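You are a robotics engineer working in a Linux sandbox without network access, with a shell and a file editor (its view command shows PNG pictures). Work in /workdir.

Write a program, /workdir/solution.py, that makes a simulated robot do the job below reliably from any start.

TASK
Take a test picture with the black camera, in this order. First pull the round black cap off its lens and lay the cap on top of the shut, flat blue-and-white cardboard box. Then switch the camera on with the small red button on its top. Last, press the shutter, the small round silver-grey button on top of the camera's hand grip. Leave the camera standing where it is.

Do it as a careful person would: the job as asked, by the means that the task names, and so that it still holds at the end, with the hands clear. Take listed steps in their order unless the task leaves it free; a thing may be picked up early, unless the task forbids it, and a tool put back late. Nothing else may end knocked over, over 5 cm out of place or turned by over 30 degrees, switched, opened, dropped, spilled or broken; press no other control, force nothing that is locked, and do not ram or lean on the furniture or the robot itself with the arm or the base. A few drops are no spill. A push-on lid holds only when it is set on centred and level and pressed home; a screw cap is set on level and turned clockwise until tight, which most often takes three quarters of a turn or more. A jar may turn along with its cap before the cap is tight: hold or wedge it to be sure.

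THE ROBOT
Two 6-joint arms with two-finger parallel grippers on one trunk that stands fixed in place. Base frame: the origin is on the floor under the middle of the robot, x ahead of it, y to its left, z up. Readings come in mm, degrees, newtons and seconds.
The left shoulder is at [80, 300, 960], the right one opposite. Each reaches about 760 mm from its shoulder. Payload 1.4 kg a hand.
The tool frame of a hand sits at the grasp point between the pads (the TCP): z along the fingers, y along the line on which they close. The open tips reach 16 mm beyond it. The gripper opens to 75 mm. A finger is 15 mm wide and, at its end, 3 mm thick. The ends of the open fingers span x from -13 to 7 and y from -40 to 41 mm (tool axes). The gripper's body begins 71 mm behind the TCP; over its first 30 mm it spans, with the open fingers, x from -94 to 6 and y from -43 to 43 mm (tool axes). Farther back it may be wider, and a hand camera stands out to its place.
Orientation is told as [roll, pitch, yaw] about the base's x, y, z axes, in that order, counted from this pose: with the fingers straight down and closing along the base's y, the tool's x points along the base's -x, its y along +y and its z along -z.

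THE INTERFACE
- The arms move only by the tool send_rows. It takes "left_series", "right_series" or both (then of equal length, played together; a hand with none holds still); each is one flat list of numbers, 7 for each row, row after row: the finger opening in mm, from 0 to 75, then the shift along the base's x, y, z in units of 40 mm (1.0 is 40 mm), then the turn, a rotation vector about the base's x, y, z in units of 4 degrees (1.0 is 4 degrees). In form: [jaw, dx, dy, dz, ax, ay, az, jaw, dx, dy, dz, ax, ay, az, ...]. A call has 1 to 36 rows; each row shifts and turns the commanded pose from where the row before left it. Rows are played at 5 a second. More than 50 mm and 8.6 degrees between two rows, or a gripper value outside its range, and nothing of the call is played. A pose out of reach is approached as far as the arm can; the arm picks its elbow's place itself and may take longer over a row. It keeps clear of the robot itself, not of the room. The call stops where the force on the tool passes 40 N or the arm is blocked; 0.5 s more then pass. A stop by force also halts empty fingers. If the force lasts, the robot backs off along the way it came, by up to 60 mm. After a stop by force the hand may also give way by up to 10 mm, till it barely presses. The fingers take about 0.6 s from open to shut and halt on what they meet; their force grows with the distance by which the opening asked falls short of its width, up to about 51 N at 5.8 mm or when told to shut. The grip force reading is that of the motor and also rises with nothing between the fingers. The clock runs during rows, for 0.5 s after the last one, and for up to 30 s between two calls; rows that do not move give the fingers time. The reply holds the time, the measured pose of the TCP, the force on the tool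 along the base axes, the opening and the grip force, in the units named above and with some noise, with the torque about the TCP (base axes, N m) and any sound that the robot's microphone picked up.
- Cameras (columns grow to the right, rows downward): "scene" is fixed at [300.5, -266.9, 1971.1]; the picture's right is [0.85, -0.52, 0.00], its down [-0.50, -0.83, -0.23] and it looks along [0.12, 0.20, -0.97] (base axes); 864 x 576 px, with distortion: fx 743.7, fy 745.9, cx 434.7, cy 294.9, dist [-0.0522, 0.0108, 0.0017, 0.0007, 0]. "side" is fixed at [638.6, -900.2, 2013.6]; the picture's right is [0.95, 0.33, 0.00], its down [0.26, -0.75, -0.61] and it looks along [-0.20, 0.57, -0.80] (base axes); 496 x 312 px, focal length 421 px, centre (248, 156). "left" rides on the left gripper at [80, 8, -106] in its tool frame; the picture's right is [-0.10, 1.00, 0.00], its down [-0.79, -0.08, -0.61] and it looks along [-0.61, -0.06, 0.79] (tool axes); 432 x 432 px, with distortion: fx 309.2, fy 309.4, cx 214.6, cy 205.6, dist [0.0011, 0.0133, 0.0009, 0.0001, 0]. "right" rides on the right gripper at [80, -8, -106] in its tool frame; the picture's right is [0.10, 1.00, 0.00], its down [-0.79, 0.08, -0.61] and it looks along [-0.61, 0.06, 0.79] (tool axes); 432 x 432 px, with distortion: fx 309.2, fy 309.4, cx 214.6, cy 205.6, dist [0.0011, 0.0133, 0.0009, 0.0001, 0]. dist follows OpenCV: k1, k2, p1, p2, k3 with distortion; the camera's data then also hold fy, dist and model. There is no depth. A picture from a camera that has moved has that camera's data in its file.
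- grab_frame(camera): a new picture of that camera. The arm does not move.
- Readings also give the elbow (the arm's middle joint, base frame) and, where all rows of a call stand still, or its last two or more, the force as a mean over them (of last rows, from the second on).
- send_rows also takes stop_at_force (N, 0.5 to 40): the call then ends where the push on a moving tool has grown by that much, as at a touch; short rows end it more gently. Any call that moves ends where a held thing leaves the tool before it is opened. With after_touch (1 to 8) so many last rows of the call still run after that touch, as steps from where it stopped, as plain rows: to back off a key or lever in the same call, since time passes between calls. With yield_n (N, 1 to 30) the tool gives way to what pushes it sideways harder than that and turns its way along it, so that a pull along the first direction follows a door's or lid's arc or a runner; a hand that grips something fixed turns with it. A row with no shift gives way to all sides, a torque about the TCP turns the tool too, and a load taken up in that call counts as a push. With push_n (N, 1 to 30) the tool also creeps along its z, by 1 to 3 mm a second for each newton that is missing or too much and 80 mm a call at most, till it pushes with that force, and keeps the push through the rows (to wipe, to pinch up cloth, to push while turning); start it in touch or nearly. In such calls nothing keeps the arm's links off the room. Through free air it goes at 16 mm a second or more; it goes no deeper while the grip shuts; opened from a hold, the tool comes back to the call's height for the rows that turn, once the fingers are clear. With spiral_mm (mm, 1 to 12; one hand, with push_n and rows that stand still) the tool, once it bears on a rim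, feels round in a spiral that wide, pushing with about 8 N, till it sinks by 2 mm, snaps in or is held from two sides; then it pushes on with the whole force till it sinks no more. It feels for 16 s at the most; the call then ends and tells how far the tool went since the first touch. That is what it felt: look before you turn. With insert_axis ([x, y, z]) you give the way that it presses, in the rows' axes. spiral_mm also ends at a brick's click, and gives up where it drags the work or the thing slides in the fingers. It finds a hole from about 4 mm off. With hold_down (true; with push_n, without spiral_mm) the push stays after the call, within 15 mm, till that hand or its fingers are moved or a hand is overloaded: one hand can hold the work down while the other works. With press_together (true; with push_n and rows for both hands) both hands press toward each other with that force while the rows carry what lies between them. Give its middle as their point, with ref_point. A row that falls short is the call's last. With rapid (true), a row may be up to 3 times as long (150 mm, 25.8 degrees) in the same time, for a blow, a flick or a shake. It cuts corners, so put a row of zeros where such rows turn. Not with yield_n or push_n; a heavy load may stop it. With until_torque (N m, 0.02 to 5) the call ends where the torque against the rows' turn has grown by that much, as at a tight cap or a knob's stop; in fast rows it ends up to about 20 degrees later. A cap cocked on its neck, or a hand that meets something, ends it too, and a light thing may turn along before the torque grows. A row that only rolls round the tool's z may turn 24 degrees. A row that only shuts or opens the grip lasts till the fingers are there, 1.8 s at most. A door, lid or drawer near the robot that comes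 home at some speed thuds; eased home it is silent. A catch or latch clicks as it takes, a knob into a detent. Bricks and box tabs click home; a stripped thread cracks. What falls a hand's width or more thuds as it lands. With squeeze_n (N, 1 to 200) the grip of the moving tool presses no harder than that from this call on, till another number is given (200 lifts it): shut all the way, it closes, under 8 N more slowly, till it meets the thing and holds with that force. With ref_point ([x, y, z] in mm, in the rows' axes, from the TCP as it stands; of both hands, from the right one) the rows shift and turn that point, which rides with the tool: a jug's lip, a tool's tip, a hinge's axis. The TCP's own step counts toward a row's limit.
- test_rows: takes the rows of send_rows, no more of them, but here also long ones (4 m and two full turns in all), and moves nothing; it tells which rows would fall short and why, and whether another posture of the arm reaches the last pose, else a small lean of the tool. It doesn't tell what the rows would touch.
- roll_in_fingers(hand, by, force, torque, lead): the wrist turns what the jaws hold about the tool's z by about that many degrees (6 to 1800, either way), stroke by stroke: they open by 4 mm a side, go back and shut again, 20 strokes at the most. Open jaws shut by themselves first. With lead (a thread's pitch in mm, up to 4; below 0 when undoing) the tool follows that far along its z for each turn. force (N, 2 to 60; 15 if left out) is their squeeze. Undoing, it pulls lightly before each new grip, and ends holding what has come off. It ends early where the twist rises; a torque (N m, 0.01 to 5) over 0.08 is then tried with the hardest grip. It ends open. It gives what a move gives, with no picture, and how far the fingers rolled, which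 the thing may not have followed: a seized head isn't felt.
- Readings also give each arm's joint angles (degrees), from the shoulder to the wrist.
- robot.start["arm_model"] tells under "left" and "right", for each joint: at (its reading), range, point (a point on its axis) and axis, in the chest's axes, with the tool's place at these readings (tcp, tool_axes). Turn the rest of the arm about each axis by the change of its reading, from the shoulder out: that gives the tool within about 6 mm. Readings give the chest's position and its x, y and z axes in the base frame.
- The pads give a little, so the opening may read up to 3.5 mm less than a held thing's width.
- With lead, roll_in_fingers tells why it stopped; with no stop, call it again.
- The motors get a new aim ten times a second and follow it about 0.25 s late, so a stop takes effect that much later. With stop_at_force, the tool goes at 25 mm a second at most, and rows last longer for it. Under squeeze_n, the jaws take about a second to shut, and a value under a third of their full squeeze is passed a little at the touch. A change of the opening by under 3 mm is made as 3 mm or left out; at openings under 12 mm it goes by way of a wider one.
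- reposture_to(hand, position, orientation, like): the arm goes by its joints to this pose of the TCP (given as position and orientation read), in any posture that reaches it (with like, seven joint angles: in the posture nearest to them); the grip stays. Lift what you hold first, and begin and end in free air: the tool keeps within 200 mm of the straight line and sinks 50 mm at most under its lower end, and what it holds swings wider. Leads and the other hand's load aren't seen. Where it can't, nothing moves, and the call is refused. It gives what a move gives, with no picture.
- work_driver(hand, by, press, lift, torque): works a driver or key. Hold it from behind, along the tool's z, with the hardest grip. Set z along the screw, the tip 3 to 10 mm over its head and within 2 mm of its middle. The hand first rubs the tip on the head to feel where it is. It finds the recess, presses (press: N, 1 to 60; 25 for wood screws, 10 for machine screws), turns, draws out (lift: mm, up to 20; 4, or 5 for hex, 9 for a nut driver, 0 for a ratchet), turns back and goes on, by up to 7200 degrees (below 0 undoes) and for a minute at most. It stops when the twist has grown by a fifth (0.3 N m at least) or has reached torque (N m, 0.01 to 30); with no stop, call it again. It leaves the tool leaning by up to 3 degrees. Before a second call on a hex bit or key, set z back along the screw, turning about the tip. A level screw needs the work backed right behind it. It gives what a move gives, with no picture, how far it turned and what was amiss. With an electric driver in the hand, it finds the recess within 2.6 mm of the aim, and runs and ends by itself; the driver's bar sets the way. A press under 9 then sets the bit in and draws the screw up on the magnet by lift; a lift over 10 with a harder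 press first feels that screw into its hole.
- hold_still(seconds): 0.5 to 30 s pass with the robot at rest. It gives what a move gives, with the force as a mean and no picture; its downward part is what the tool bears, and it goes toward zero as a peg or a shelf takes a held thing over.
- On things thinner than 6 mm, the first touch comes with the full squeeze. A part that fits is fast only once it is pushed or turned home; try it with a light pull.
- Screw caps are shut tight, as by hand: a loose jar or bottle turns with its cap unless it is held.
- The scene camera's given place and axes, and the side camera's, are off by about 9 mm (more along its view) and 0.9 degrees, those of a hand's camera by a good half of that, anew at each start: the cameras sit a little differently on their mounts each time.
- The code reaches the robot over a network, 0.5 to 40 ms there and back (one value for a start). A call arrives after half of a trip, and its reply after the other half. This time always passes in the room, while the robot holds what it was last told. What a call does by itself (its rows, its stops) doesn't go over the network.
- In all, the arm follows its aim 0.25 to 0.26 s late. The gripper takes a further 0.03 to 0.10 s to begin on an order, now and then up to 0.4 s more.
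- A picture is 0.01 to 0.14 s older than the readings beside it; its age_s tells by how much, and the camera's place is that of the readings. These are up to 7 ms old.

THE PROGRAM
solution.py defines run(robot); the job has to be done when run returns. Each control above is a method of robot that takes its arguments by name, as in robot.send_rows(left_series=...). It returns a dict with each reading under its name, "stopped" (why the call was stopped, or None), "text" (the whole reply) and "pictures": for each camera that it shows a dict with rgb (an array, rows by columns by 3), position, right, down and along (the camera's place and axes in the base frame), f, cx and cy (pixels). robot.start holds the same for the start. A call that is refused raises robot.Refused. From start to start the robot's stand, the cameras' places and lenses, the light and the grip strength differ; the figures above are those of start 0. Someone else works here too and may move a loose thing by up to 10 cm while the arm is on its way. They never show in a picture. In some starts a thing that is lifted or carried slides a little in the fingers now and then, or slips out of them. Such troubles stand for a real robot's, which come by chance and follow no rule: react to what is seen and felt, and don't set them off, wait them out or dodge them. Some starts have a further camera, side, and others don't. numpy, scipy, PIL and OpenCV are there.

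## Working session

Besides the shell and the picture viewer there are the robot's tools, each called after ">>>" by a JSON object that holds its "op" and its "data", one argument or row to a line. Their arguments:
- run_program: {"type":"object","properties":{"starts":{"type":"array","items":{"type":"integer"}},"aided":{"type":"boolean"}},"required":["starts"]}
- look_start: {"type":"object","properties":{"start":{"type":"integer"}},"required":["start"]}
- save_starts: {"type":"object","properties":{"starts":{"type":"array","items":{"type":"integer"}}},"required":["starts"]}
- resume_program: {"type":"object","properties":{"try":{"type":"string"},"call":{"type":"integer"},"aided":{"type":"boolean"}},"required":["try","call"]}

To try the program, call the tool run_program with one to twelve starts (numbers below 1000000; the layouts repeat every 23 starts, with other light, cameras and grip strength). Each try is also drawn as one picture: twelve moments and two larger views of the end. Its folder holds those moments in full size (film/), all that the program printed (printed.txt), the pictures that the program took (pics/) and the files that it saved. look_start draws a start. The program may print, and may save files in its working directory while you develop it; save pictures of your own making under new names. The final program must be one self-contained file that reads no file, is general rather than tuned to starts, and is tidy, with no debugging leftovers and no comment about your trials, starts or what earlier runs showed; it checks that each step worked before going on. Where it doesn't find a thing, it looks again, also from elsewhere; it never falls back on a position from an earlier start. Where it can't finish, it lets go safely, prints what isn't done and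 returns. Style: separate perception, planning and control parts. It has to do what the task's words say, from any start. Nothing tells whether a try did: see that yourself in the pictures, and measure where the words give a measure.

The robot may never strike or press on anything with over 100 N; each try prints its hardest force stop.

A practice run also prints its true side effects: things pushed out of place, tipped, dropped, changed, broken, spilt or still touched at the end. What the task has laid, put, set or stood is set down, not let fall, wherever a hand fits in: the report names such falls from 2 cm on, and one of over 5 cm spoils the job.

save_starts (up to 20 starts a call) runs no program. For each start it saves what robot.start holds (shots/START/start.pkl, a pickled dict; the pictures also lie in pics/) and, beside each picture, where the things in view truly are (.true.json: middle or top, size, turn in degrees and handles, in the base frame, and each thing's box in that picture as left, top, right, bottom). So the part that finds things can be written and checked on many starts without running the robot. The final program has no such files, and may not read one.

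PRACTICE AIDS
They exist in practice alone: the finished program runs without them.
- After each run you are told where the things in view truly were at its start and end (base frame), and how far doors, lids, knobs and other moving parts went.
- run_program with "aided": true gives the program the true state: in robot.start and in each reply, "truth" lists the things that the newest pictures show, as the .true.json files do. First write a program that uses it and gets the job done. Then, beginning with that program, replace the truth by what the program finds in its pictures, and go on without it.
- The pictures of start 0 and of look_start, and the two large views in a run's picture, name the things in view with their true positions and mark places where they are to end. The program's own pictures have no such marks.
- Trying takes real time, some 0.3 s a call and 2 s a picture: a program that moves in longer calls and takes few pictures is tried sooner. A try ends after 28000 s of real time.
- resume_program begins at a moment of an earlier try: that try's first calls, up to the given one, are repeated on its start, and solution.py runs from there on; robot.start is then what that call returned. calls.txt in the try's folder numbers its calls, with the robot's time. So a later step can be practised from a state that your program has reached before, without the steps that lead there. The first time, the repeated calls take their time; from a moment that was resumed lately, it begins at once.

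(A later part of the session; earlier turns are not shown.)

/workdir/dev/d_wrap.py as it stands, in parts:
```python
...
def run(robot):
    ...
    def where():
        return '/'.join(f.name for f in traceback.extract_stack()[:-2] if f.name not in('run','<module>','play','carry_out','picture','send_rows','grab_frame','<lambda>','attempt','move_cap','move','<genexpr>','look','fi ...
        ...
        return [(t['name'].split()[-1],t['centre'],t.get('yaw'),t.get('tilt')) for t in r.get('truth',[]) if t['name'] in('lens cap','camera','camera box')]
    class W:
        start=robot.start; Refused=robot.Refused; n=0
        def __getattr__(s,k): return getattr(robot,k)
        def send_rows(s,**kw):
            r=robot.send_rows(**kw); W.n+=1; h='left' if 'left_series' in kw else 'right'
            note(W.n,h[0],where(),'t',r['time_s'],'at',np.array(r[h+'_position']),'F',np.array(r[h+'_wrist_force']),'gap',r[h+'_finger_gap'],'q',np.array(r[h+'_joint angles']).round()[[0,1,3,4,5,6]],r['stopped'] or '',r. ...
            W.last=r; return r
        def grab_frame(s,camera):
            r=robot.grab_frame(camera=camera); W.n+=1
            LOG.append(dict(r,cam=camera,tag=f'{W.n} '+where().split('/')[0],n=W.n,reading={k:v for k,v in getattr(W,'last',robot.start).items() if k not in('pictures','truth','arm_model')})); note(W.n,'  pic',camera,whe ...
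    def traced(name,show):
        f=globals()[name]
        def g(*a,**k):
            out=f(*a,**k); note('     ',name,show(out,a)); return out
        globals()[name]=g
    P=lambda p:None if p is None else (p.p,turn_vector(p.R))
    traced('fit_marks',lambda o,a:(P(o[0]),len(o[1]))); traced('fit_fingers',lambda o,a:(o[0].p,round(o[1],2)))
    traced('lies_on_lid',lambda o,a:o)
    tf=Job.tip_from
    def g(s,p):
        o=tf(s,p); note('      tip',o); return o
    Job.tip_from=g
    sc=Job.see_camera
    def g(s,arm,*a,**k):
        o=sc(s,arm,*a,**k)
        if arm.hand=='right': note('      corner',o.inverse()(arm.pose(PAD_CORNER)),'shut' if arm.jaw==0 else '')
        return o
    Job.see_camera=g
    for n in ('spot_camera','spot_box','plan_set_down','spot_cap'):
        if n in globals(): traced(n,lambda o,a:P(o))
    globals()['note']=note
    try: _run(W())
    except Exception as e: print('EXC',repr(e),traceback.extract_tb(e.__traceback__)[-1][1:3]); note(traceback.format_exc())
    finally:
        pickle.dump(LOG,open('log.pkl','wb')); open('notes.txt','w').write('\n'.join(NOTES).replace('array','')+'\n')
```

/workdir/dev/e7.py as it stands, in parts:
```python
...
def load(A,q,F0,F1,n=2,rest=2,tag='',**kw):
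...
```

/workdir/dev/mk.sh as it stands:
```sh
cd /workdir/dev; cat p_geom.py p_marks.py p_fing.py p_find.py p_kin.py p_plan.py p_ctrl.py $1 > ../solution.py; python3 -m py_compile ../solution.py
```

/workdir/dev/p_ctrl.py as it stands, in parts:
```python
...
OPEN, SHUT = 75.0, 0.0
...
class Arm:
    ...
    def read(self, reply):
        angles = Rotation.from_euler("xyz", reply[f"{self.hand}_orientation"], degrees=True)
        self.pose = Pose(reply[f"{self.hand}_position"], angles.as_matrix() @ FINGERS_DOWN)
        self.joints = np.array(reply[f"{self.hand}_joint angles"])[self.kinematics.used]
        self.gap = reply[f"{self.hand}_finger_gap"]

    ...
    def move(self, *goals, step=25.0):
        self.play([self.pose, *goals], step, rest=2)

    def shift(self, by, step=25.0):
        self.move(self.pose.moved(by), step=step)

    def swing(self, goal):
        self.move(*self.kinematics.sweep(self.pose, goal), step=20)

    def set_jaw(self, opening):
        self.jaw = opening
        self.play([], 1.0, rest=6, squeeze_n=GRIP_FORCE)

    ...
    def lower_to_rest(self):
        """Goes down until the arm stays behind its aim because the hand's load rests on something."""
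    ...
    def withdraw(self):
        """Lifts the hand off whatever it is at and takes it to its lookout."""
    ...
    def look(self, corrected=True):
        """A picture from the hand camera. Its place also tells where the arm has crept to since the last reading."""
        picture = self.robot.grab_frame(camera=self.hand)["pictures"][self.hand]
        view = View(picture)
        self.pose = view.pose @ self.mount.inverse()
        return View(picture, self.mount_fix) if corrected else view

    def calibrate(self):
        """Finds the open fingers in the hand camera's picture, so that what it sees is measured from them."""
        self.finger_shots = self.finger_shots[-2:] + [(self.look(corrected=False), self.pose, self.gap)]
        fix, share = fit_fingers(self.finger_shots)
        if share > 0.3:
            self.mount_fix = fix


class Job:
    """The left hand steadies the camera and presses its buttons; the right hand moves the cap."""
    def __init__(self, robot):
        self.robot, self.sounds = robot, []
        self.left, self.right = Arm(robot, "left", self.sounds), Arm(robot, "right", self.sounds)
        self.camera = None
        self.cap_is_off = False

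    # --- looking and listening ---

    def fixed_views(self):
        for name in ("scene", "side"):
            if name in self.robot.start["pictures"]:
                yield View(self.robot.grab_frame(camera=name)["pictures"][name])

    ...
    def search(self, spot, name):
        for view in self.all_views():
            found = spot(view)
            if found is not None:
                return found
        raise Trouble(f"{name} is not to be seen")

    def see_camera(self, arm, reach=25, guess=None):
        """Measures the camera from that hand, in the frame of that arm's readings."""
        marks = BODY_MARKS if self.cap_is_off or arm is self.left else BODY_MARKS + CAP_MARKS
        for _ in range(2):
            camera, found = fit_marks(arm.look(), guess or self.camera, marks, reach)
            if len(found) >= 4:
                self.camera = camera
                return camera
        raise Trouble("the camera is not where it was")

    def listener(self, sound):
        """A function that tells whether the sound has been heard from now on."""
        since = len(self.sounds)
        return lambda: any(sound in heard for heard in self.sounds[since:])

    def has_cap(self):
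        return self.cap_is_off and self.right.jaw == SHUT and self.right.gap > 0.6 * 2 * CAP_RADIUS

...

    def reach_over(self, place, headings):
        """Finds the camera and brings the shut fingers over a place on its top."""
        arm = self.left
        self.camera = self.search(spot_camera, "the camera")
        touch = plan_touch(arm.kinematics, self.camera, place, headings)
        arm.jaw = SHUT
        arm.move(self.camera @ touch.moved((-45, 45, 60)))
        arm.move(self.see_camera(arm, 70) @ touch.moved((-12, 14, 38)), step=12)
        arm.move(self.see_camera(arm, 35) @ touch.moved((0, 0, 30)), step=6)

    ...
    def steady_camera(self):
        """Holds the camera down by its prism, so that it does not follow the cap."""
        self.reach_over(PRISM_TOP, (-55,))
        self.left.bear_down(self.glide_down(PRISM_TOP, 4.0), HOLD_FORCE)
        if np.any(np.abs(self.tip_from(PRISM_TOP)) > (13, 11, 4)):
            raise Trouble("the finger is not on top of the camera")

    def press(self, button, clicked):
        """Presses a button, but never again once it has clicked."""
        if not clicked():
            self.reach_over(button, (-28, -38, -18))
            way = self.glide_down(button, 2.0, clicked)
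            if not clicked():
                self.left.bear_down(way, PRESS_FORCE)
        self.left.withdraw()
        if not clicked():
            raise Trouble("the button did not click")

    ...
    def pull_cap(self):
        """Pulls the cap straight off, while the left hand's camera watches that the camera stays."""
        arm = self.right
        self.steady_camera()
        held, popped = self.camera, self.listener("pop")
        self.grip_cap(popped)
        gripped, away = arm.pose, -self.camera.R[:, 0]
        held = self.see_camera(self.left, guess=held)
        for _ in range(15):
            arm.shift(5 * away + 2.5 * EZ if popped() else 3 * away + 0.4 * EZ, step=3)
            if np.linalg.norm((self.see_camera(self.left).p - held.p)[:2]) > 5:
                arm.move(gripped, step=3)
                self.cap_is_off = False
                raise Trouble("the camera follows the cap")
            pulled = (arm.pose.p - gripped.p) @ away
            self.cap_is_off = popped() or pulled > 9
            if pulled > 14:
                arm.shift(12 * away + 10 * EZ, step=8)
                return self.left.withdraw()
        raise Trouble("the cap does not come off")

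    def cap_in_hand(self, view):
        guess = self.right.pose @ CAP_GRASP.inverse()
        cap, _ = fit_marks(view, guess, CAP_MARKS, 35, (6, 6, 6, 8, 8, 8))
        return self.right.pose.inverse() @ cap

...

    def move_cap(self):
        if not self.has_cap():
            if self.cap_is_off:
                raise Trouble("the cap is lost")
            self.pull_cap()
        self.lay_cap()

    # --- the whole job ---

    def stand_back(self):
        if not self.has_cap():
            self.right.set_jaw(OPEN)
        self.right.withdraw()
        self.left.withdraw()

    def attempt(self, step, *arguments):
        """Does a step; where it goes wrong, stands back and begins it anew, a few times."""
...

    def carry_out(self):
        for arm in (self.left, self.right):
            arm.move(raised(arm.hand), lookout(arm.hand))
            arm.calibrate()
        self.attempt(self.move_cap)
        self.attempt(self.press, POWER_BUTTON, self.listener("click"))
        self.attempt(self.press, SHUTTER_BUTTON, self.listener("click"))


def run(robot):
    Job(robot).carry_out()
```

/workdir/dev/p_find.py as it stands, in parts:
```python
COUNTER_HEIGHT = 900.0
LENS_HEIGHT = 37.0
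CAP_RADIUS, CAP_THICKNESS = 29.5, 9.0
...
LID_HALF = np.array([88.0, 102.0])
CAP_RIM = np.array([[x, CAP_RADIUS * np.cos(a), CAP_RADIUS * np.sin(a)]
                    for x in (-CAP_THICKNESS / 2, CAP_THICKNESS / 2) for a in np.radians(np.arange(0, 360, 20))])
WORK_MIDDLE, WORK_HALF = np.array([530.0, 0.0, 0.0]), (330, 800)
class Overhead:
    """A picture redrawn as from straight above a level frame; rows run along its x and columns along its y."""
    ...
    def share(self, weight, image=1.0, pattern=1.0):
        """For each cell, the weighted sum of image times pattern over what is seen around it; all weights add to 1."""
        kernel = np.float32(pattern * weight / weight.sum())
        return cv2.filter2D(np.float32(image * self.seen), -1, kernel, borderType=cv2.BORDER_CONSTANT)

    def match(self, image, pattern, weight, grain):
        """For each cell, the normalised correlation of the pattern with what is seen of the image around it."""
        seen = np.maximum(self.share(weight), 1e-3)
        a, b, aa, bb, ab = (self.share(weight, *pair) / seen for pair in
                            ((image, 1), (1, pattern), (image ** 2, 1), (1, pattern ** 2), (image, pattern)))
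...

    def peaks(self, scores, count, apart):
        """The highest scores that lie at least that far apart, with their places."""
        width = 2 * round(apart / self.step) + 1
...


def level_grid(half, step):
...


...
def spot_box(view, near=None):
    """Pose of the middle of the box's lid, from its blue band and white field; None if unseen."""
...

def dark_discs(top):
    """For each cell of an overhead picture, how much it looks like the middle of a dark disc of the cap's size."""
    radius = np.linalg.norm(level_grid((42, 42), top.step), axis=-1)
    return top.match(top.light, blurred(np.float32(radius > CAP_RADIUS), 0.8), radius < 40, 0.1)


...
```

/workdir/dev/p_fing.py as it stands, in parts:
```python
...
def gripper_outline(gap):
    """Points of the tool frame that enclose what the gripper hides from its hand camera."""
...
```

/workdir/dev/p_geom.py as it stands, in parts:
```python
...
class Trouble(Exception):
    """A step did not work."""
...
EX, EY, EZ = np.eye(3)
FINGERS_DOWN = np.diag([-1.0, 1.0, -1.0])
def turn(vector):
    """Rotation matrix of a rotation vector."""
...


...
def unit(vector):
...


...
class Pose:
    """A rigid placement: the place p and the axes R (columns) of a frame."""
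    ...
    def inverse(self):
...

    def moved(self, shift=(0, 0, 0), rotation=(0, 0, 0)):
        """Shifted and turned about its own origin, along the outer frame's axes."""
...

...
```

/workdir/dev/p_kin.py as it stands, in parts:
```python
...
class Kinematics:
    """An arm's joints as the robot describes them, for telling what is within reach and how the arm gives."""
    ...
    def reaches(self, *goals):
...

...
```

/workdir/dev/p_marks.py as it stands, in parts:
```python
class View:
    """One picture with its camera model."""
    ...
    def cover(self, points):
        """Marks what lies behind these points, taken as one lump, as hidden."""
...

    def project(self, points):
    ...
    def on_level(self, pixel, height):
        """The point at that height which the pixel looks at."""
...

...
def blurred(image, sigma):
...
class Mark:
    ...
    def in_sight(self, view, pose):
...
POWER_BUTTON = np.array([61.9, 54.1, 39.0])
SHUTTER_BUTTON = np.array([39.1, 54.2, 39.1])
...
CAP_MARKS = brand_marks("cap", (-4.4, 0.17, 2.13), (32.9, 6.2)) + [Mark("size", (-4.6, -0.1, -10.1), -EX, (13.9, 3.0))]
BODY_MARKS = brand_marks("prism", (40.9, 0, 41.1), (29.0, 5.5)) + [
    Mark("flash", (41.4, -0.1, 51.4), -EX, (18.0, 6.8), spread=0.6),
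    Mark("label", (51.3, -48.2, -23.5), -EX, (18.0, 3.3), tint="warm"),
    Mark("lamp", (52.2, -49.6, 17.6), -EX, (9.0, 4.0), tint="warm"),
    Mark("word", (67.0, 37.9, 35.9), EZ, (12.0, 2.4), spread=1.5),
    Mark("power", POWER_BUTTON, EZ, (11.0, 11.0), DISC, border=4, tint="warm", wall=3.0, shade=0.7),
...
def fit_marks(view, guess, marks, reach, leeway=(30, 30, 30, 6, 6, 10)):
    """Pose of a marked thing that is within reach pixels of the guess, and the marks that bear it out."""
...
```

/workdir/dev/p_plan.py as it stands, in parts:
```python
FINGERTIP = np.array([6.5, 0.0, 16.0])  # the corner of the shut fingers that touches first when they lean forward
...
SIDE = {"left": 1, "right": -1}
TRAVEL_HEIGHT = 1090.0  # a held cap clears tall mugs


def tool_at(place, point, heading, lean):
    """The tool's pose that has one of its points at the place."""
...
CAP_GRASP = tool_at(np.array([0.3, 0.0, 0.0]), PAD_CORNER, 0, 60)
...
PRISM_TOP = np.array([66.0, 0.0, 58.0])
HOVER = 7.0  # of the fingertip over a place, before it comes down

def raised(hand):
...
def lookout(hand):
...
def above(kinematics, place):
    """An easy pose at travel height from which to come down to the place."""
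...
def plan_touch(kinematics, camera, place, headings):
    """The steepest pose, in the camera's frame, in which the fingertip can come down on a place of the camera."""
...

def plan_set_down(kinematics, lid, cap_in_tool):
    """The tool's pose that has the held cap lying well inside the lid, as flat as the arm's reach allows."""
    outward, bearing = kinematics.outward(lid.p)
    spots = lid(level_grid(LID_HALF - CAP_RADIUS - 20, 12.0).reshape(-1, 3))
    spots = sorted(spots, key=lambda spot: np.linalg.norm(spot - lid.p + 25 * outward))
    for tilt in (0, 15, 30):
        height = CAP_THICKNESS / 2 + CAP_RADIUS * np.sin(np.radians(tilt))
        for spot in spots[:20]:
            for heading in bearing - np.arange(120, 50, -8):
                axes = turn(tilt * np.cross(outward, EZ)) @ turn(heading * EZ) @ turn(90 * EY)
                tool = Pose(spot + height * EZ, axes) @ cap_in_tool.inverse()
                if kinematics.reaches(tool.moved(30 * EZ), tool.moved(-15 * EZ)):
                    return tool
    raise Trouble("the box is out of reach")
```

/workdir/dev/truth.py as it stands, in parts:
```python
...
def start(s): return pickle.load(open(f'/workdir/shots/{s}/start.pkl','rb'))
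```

View /workdir/dev/z.png

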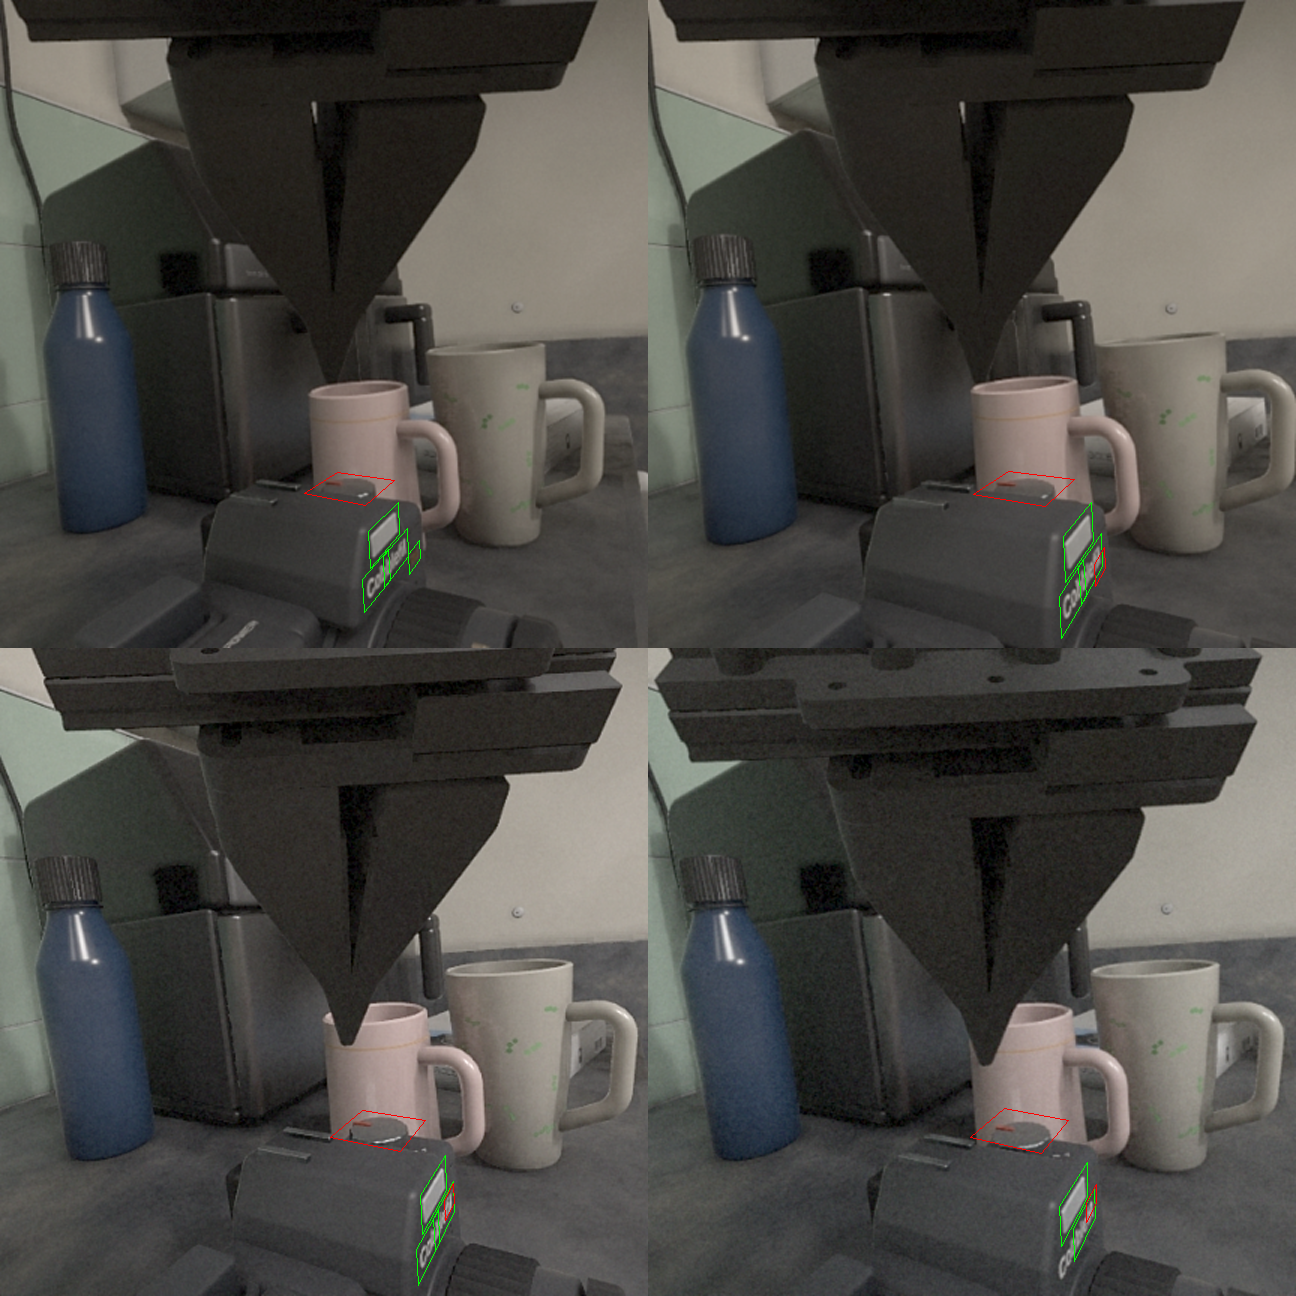

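```bash
cd /workdir/dev; cat > t_vis.py <<'E'
import sys,pickle,glob,re,collections
exec(''.join(open(f).read() for f in('p_geom.py','p_marks.py','p_fing.py','p_find.py','p_kin.py','p_plan.py')))
st=pickle.load(open('../shots/0/start.pkl','rb'))
def tool(st,h):
    return Pose(st[h+'_position'],Rotation.from_euler('xyz',st[h+'_orientation'],degrees=True).as_matrix()@FINGERS_DOWN)
v=View(st['pictures']['left']); mount=tool(st,'left').inverse()@v.pose
rng=np.random.default_rng(0)
M=BODY_MARKS[:3]
for lean in (38,44,50,56):
    out=[]
    for off in ((-45,45,60),(-45,45,46),(-12,14,38),(-16,18,24),(0,0,30),(0,0,16),(-4,5,16),(0,0,7),(0,0,0)):
        ok=0
        for k in range(200):
            t=tool_at(PRISM_TOP+off+rng.normal(0,3,3),FINGERTIP,-55,lean).moved((0,0,0),rng.normal(0,2.5,3))
            v.pose=t@mount@Pose(rng.normal(0,4.5,3))
            ok+=all(m.in_sight(v,Pose()) for m in M)
        out.append(f'{off}:{ok/2:.0f}')
    print(lean,*out)
for s,cam in ((0,(385,38)),(1,(435,-62)),(2,(435,-12))):
    k=Kinematics(pickle.load(open(f'../shots/{s}/start.pkl','rb')),'left')
    for dx,dy in ((0,0),(12,-12),(-12,12)):
        c=Pose([cam[0]+dx,cam[1]+dy,937])
        print(s,dx,[round(np.degrees(np.arccos(-plan_touch(k,c,p,h).R[2,2]))) for p,h in((PRISM_TOP,(-55,)),(POWER_BUTTON,(-28,-38,-18)))],end='; ')
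E
python3 t_vis.py
cat > t_ev.py <<'E'
import sys,pickle,glob,re,collections
exec(''.join(open(f).read() for f in('p_geom.py','p_marks.py','p_fing.py','p_find.py','p_kin.py','p_plan.py')))
from multiprocessing import Pool
cv2.setNumThreads(1)
def one(d):
    L={r['n']:r for r in pickle.load(open(d+'/log.pkl','rb'))}; t=open(d+'/notes.txt').read(); out=collections.defaultdict(list); rng=np.random.default_rng(1)
    for n,cam,w,p,rv,k in re.findall(r'(\d+)   pic (left|right) (\S+) .*\n +fit_marks \(\(\(\[(.*?)\]\), \(\[(.*?)\]\)\), (\d+)\)',t):
        if 'see_camera' not in w: continue
        key=cam[0]+':'+('press' if 'press' in w else 'hold' if cam=='left' else 'cap')
        v=View(L[int(n)]['pictures'][cam]); M=BODY_MARKS+(CAP_MARKS if cam=='right' else [])
        g=Pose(eval(p),turn(eval(rv)))
        if int(n)%3==0:
            pose,f=fit_marks(v,g,M,45); out[key].append(sum(s*s for _,_,s in f))
        if int(n)%4==0:
            a=rng.uniform(0,6.3); far=g.moved(rng.uniform(40,100)*np.array([np.cos(a),np.sin(a),0]))
            pose,f=fit_marks(v,far,M,25)
            if np.linalg.norm(pose.p-g.p)>25 and f: out['false'].append(sum(s*s for _,_,s in f))
    return d[-7:]+' '+' '.join(f"{k} {min(x):.2f}" if k!='false' else f"false {max(x):.2f}" for k,x in sorted(out.items()))
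with Pool(2) as p: print('\n'+'\n'.join(p.map(one,sorted(sum([glob.glob(f'/workdir/runs/{a}') for a in sys.argv[1:]],[])))))
E
python3 t_ev.py '020_*'
```

```text
38 (-45, 45, 60):100 (-45, 45, 46):100 (-12, 14, 38):100 (-16, 18, 24):100 (0, 0, 30):98 (0, 0, 16):100 (-4, 5, 16):100 (0, 0, 7):100 (0, 0, 0):100
44 (-45, 45, 60):100 (-45, 45, 46):100 (-12, 14, 38):100 (-16, 18, 24):100 (0, 0, 30):90 (0, 0, 16):100 (-4, 5, 16):100 (0, 0, 7):100 (0, 0, 0):100
50 (-45, 45, 60):100 (-45, 45, 46):100 (-12, 14, 38):97 (-16, 18, 24):100 (0, 0, 30):94 (0, 0, 16):100 (-4, 5, 16):100 (0, 0, 7):100 (0, 0, 0):100
56 (-45, 45, 60):93 (-45, 45, 46):100 (-12, 14, 38):95 (-16, 18, 24):100 (0, 0, 30):92 (0, 0, 16):100 (-4, 5, 16):100 (0, 0, 7):100 (0, 0, 0):100
0 0 [38, 38]; 0 12 [38, 38]; 0 -12 [38, 38]; 1 0 [50, 38]; 1 12 [50, 38]; 1 -12 [44, 38]; 2 0 [44, 38]; 2 12 [44, 38]; 2 -12 [38, 38]; 
start54 l:hold 3.47 l:press 6.17 r:cap 3.06
start55 false 0.89 l:hold 2.69
start56 l:hold 1.68
start57 l:hold 4.01 l:press 6.22 r:cap 4.30
start58 l:hold 3.64 l:press 5.49 r:cap 3.64
start59 false 1.03 l:hold 4.11 l:press 5.46 r:cap 3.89
start60 l:hold 3.33 l:press 5.42 r:cap 4.62
start61 l:hold 4.21 l:press 5.32 r:cap 3.70
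start62 false 1.01 l:hold 0.00
start63 false 0.98 l:hold 4.36 l:press 5.49 r:cap 3.70
start64 false 1.02 l:hold 4.28 l:press 5.26 r:cap 3.79
start65 false 1.18 l:hold 3.02 l:press 5.48 r:cap 4.55
```

```bash
cd /workdir/dev; python3 - <<'E'
def edit(name,pairs):
    s=open(name).read()
    for a,b in pairs:
        assert s.count(a)==1,(name,a)
        s=s.replace(a,b)
    open(name,'w').write(s)
s=open('p_find.py').read()
s=s[:s.index('def dark_discs')]+'''def dark_discs(view, middle, half, count):
    """Scores and places of what looks most like the cap lying flat, in a level area around the middle."""
    top = Overhead(view, Pose(middle), half, 2.0)
    sight = middle - view.pose.p
    slant = sight * [1, 1, 0] / sight[2] * CAP_THICKNESS / 2
    points = level_grid((54, 54), top.step)
    radius = np.min([np.linalg.norm(points + k * slant, axis=-1) for k in (-1, 0, 1)], axis=0)
    scores = top.match(top.light, blurred(np.float32(radius > CAP_RADIUS), 0.8), radius < 40, 0.1)
    return top.peaks(scores * (top.share(radius < 40) > 0.6), count, 25)


def dark_places(view, least):
    """Places on the counter where something looks at least that much like the cap, the likeliest first."""
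    middle = WORK_MIDDLE + (COUNTER_HEIGHT + CAP_THICKNESS / 2) * EZ
    return [place for score, place in dark_discs(view, middle, WORK_HALF, 30) if score > least]


def spot_cap(view, near, rises):
    """The middle of the cap that lies flat near that place, its height told by its size; None if unseen."""
    pixel = view.project(near)
    found = [dark_discs(view, view.on_level(pixel, near[2] + rise), (90, 90), 1)[0] for rise in rises]
    score, place = max(found, key=lambda item: item[0])
    return place if score > 0.6 else None


def lies_on_lid(view, lid, place):
    """Whether the cap lies near that place, with all of it inside the lid's edges."""
    middle = np.array([*place[:2], lid.p[2] + CAP_THICKNESS / 2])
    return any(score > 0.7 and np.linalg.norm(spot - middle) < 30
               and np.all(np.abs(lid.inverse()(spot)[:2]) < LID_HALF - CAP_RADIUS)
               for score, spot in dark_discs(view, middle, (80, 80), 2))
'''
open('p_find.py','w').write(s)

s=open('p_plan.py').read()
s=s[:s.index('def plan_set_down')]+'''def lying_cap(place, heading):
    return Pose(place, turn(heading * EZ) @ turn(90 * EY))


def plan_set_down(kinematics, spots, cap_in_tool):
    """The tool's pose that has the held cap lying on one of the spots, as flat as the arm's reach allows."""
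    outward, bearing = kinematics.outward(spots[0])
    for tilt in (0, 15, 30):
        rise = (CAP_THICKNESS / 2 + CAP_RADIUS * np.sin(np.radians(tilt))) * EZ
        for spot in spots:
            for heading in bearing + CAP_HEADINGS:
                tool = lying_cap(spot, heading).moved(rise, tilt * np.cross(outward, EZ)) @ cap_in_tool.inverse()
                if kinematics.reaches(tool.moved(30 * EZ), tool.moved(-15 * EZ)):
                    return tool
    raise Trouble("the place for the cap is out of reach")


def lid_spots(kinematics, lid):
    """Spots well inside the lid, those first that lie a little to the arm's side of its middle."""
    favourite = lid.p - 25 * kinematics.outward(lid.p)[0]
    spots = lid(level_grid(LID_HALF - CAP_RADIUS - 20, 12.0).reshape(-1, 3))
    return sorted(spots, key=lambda spot: np.linalg.norm(spot - favourite))[:20]


def plan_pick(kinematics, place):
    """The tool's pose that takes a lying cap by its rim, coming from the counter's front, and the cap's pose in the tool."""
    bearing = kinematics.outward(place)[1]
    for heading in (0, bearing / 2, bearing):
        tool = tool_at(place - CAP_THICKNESS / 2 * EZ, FINGERTIP, heading, 30)
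        if kinematics.reaches(tool, tool.moved(60 * EZ)):
            return tool, tool.inverse() @ lying_cap(place, heading + CAP_HEADINGS[0])
    raise Trouble("the cap is out of reach")
'''
open('p_plan.py','w').write(s)
edit('p_plan.py',[("HOVER = 7.0","ASIDE = np.array([5.0, 125.0, -LENS_HEIGHT])  # on the counter, for a cap that cannot go on the box\nHOVER = 7.0"),
 ("TRAVEL_HEIGHT = 1090.0  # a held cap clears tall mugs\n","TRAVEL_HEIGHT = 1090.0  # a held cap clears tall mugs\nCAP_HEADINGS = np.arange(-120, -50, 8)  # of the cap as it is set down, from the arm's direction\n")])

s=open('p_ctrl.py').read()
a=s.index("    def cap_in_hand(self, view):"); b=s.index("    # --- the whole job ---")
s=s[:a]+'''    def spot_fallen_cap(self, view):
        """A place where the picture shows something like the cap and where there was nothing like it before."""
        for place in dark_places(view, 0.55):
            if all(np.linalg.norm(place - known) > 25 for known in self.dark_things):
                return place
        return None

    def pick_up_cap(self):
        """Finds the cap where it has fallen, closes in on it along the hand camera's sight and takes it by its rim."""
        arm = self.right
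        place = self.search(self.spot_fallen_cap, "the fallen cap")
        self.dark_things.append(place)
        grasp, _ = plan_pick(arm.kinematics, place)
        back = unit(grasp.R[:, 2] * [-1, -1, 0])
        arm.set_jaw(OPEN)
        arm.move(Pose([*(grasp.p + 80 * back)[:2], TRAVEL_HEIGHT], grasp.R))
        for offset, step, rises in ((80 * back + 150 * EZ, 20, range(-20, 65, 5)), (35 * back + 70 * EZ, 15, range(-21, 22, 3)),
                                    (8 * back + 25 * EZ, 8, range(-12, 13, 2))):
            arm.move(grasp.moved(offset), step=step)
            place = spot_cap(arm.look().cover(arm.pose(gripper_outline(arm.gap))), place, rises)
            if place is None:
                raise Trouble("the cap is not where it seemed to lie")
            grasp, self.cap_in_tool = plan_pick(arm.kinematics, place)
        self.dark_things.pop()
        arm.move(grasp.moved(16 * EZ), step=5)
        arm.lower_to_rest()
        arm.set_jaw(SHUT)
        arm.shift(25 * EZ, step=8)
        if not self.has_cap():
            raise Trouble("the fingers have missed the cap")

    def look_past_cap(self):
        """A picture from the right hand with the hand and the cap masked; it also tells how the cap sits in the fingers."""
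        arm = self.right
        view = arm.look()
        cap, found = fit_marks(view, arm.pose @ self.cap_in_tool, CAP_MARKS, 35, (6, 6, 6, 8, 8, 8))
        if convincing(found):
            self.cap_in_tool = arm.pose.inverse() @ cap
        return view.cover(arm.pose(np.vstack([gripper_outline(arm.gap), self.cap_in_tool(CAP_RIM)])))

    def set_cap_down(self, goal):
        """From a little above the goal, lowers the cap until it rests and opens the fingers. Returns the cap's place."""
        arm = self.right
        arm.move(goal.moved(20 * EZ), step=5)
        arm.lower_to_rest()
        if not self.has_cap():
            raise Trouble("the cap has slipped from the fingers")
        if abs(arm.pose.p[2] - goal.p[2]) > 28:
            raise Trouble("the cap comes to rest at a wrong height")
        arm.set_jaw(OPEN)
        place = arm.pose(self.cap_in_tool.p)
        arm.shift(20 * EZ, step=6)
        arm.withdraw()
        return place

    def lay_cap(self):
        """Carries the cap over the box, measures the lid from there and sets the cap down on it."""
        arm = self.right
        self.look_past_cap()
        arm.move(Pose([*arm.pose.p[:2], TRAVEL_HEIGHT], arm.pose.R))
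        lid = self.search(spot_box, "the box")
        goal = plan_set_down(arm.kinematics, lid_spots(arm.kinematics, lid), self.cap_in_tool)
        arm.move(above(arm.kinematics, goal.p))
        for _ in range(4):
            arm.swing(goal.moved(30 * EZ))
            lid = spot_box(self.look_past_cap(), lid)
            if lid is None:
                raise Trouble("the box is not where it was")
            before, goal = goal, plan_set_down(arm.kinematics, lid_spots(arm.kinematics, lid), self.cap_in_tool)
            if np.linalg.norm(goal.p - before.p) < 30:
                break
        arm.swing(goal.moved(30 * EZ))
        spot = lid.inverse()(self.set_cap_down(goal))
        self.search(lambda view: self.cap_on_box(view, spot), "the cap on the box")

    @staticmethod
    def cap_on_box(view, spot):
        lid = spot_box(view)
        return lid if lid is not None and lies_on_lid(view, lid, lid(spot)) else None

    def move_cap(self):
        if not self.cap_is_off:
            self.search(spot_box, "the box")
            self.pull_cap()
        elif not self.has_cap():
            self.pick_up_cap()
        self.lay_cap()

    def put_cap_aside(self):
        arm = self.right
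        goal = plan_set_down(arm.kinematics, [self.camera(ASIDE)], self.cap_in_tool)
        arm.move(above(arm.kinematics, goal.p))
        arm.swing(goal.moved(30 * EZ))
        self.set_cap_down(goal)

'''+s[b:]
a=s.index("    def carry_out(self):")
s=s[:a]+'''    def carry_out(self):
        for arm in (self.left, self.right):
            arm.move(raised(arm.hand), lookout(arm.hand))
            arm.calibrate()
        self.dark_things = [place for view in self.fixed_views() for place in dark_places(view, 0.35)]
        self.attempt(self.move_cap)
        self.to_do.pop(0)
        for button in (POWER_BUTTON, SHUTTER_BUTTON):
            self.attempt(self.press, button, self.listener("click"))
            self.to_do.pop(0)

    def let_go(self):
        """Leaves off safely: a held cap is set down on the counter, and the hands go clear."""
        self.stand_back()
        if self.has_cap():
            self.put_cap_aside()


def run(robot):
    job = Job(robot)
    try:
        job.carry_out()
    except (Trouble, robot.Refused) as trouble:
        print(f"Giving up: {trouble}. Not done: {'; '.join(job.to_do)}.")
        try:
            job.let_go()
        except (Trouble, robot.Refused) as further:
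            print(f"The hands stay where they are: {further}.")
    else:
        print("Done: the cap lies on the box, and the power button and the shutter have each clicked.")
'''
open('p_ctrl.py','w').write(s)
edit('p_ctrl.py',[
("""        self.cap_is_off = False

    # --- looking""","""        self.cap_is_off, self.cap_in_tool = False, CAP_GRASP.inverse()
        self.dark_things = []  # places of what looks like the lying cap but is not
        self.to_do = ["laying the cap on the box", "switching the camera on", "pressing the shutter"]

    # --- looking"""),
("if len(found) >= 4:","if convincing(found):"),
("self.right.gap > 0.6 * 2 * CAP_RADIUS","1.2 * CAP_RADIUS < self.right.gap < 2 * CAP_RADIUS + 3"),
("def reach_over(self, place, headings):","def reach_over(self, place, headings, height):"),
("brings the shut fingers over a place on its top.","brings the shut fingers to that height over a place on its top."),
("touch.moved((-45, 45, 60))","touch.moved((-45, 45, height + 30))"),
("touch.moved((-12, 14, 38))","touch.moved((-14, 16, height + 8))"),
("touch.moved((0, 0, 30))","touch.moved((0, 0, height))"),
("self.reach_over(PRISM_TOP, (-55,))","self.reach_over(PRISM_TOP, (-55,), 17)"),
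("self.reach_over(button, (-28, -38, -18))","self.reach_over(button, (-28, -38, -18), 30)"),
("""            if pulled > 14:
""","""            if self.cap_is_off and not self.has_cap():
                raise Trouble("the cap has slipped from the fingers")
            if pulled > 14:
"""),
])
open('p_marks.py','a').write('''def convincing(found):
    """Whether the marks of a fit are so many and so clear that they are no chance likeness."""
    return sum(score ** 2 for _, _, score in found) > 2.0


''')
edit('d_wrap.py',[("""            r=robot.send_rows(**kw); W.n+=1;""","""            r=faulty(kw,where()) or robot.send_rows(**kw); W.n+=1;"""),
("    class W:","""    FAULTS=[]
    fault=list(FAULTS[int(robot.start['right_position'][0]*10+robot.start['left_position'][2]*10)%len(FAULTS)]) if FAULTS else None
    if fault: print('FAULT',fault)
    def faulty(kw,w):
        if not fault or w!=fault[0] or 'right_series' not in kw: return None
        fault[1]-=1
        if fault[1]: return None
        rows=kw['right_series']; k=int((len(rows)//7-2)*fault[2])*7
        r=robot.send_rows(right_series=rows[:k]+[75.,0,0,0,0,0,0]*4+[0.]*42)
        return dict(r,stopped='injected slip')
    class W:"""),
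("traced('lies_on_lid',lambda o,a:o)","traced('lies_on_lid',lambda o,a:o); traced('spot_cap',lambda o,a:o); traced('dark_places',lambda o,a:np.array(o)[:,:2].round().tolist() if o else [])"),
(",'spot_cap'):","):")])
E
tail -8 p_marks.py
sed 's/FAULTS=\[\]/FAULTS=[("lay_cap",1,0.2),("lay_cap",1,0.6),("lay_cap",2,0.1),("lay_cap",2,0.3),("lay_cap\/swing",1,0.3)]/' d_wrap.py > d_fault.py; sh mk.sh d_fault.py
python3 - <<'E'
import pickle
for s in range(20):
    try: st=pickle.load(open(f'/workdir/shots/{s}/start.pkl','rb'))
    except: continue
    print(s,int(st['right_position'][0]*10+st['left_position'][2]*10)%5,end='; ')
E
```

```text
    return pose, [item for item, m in zip(found, miss) if m < 2.0]


def convincing(found):
    """Whether the marks of a fit are so many and so clear that they are no chance likeness."""
    return sum(score ** 2 for _, _, score in found) > 2.0


0 2; 1 3; 2 2; 3 1; 4 2; 5 0; 6 0; 7 1; 8 4; 9 2; 10 1; 11 2; 12 3; 13 3; 14 3; 15 2; 16 0; 17 3; 18 0; 19 2; 
```

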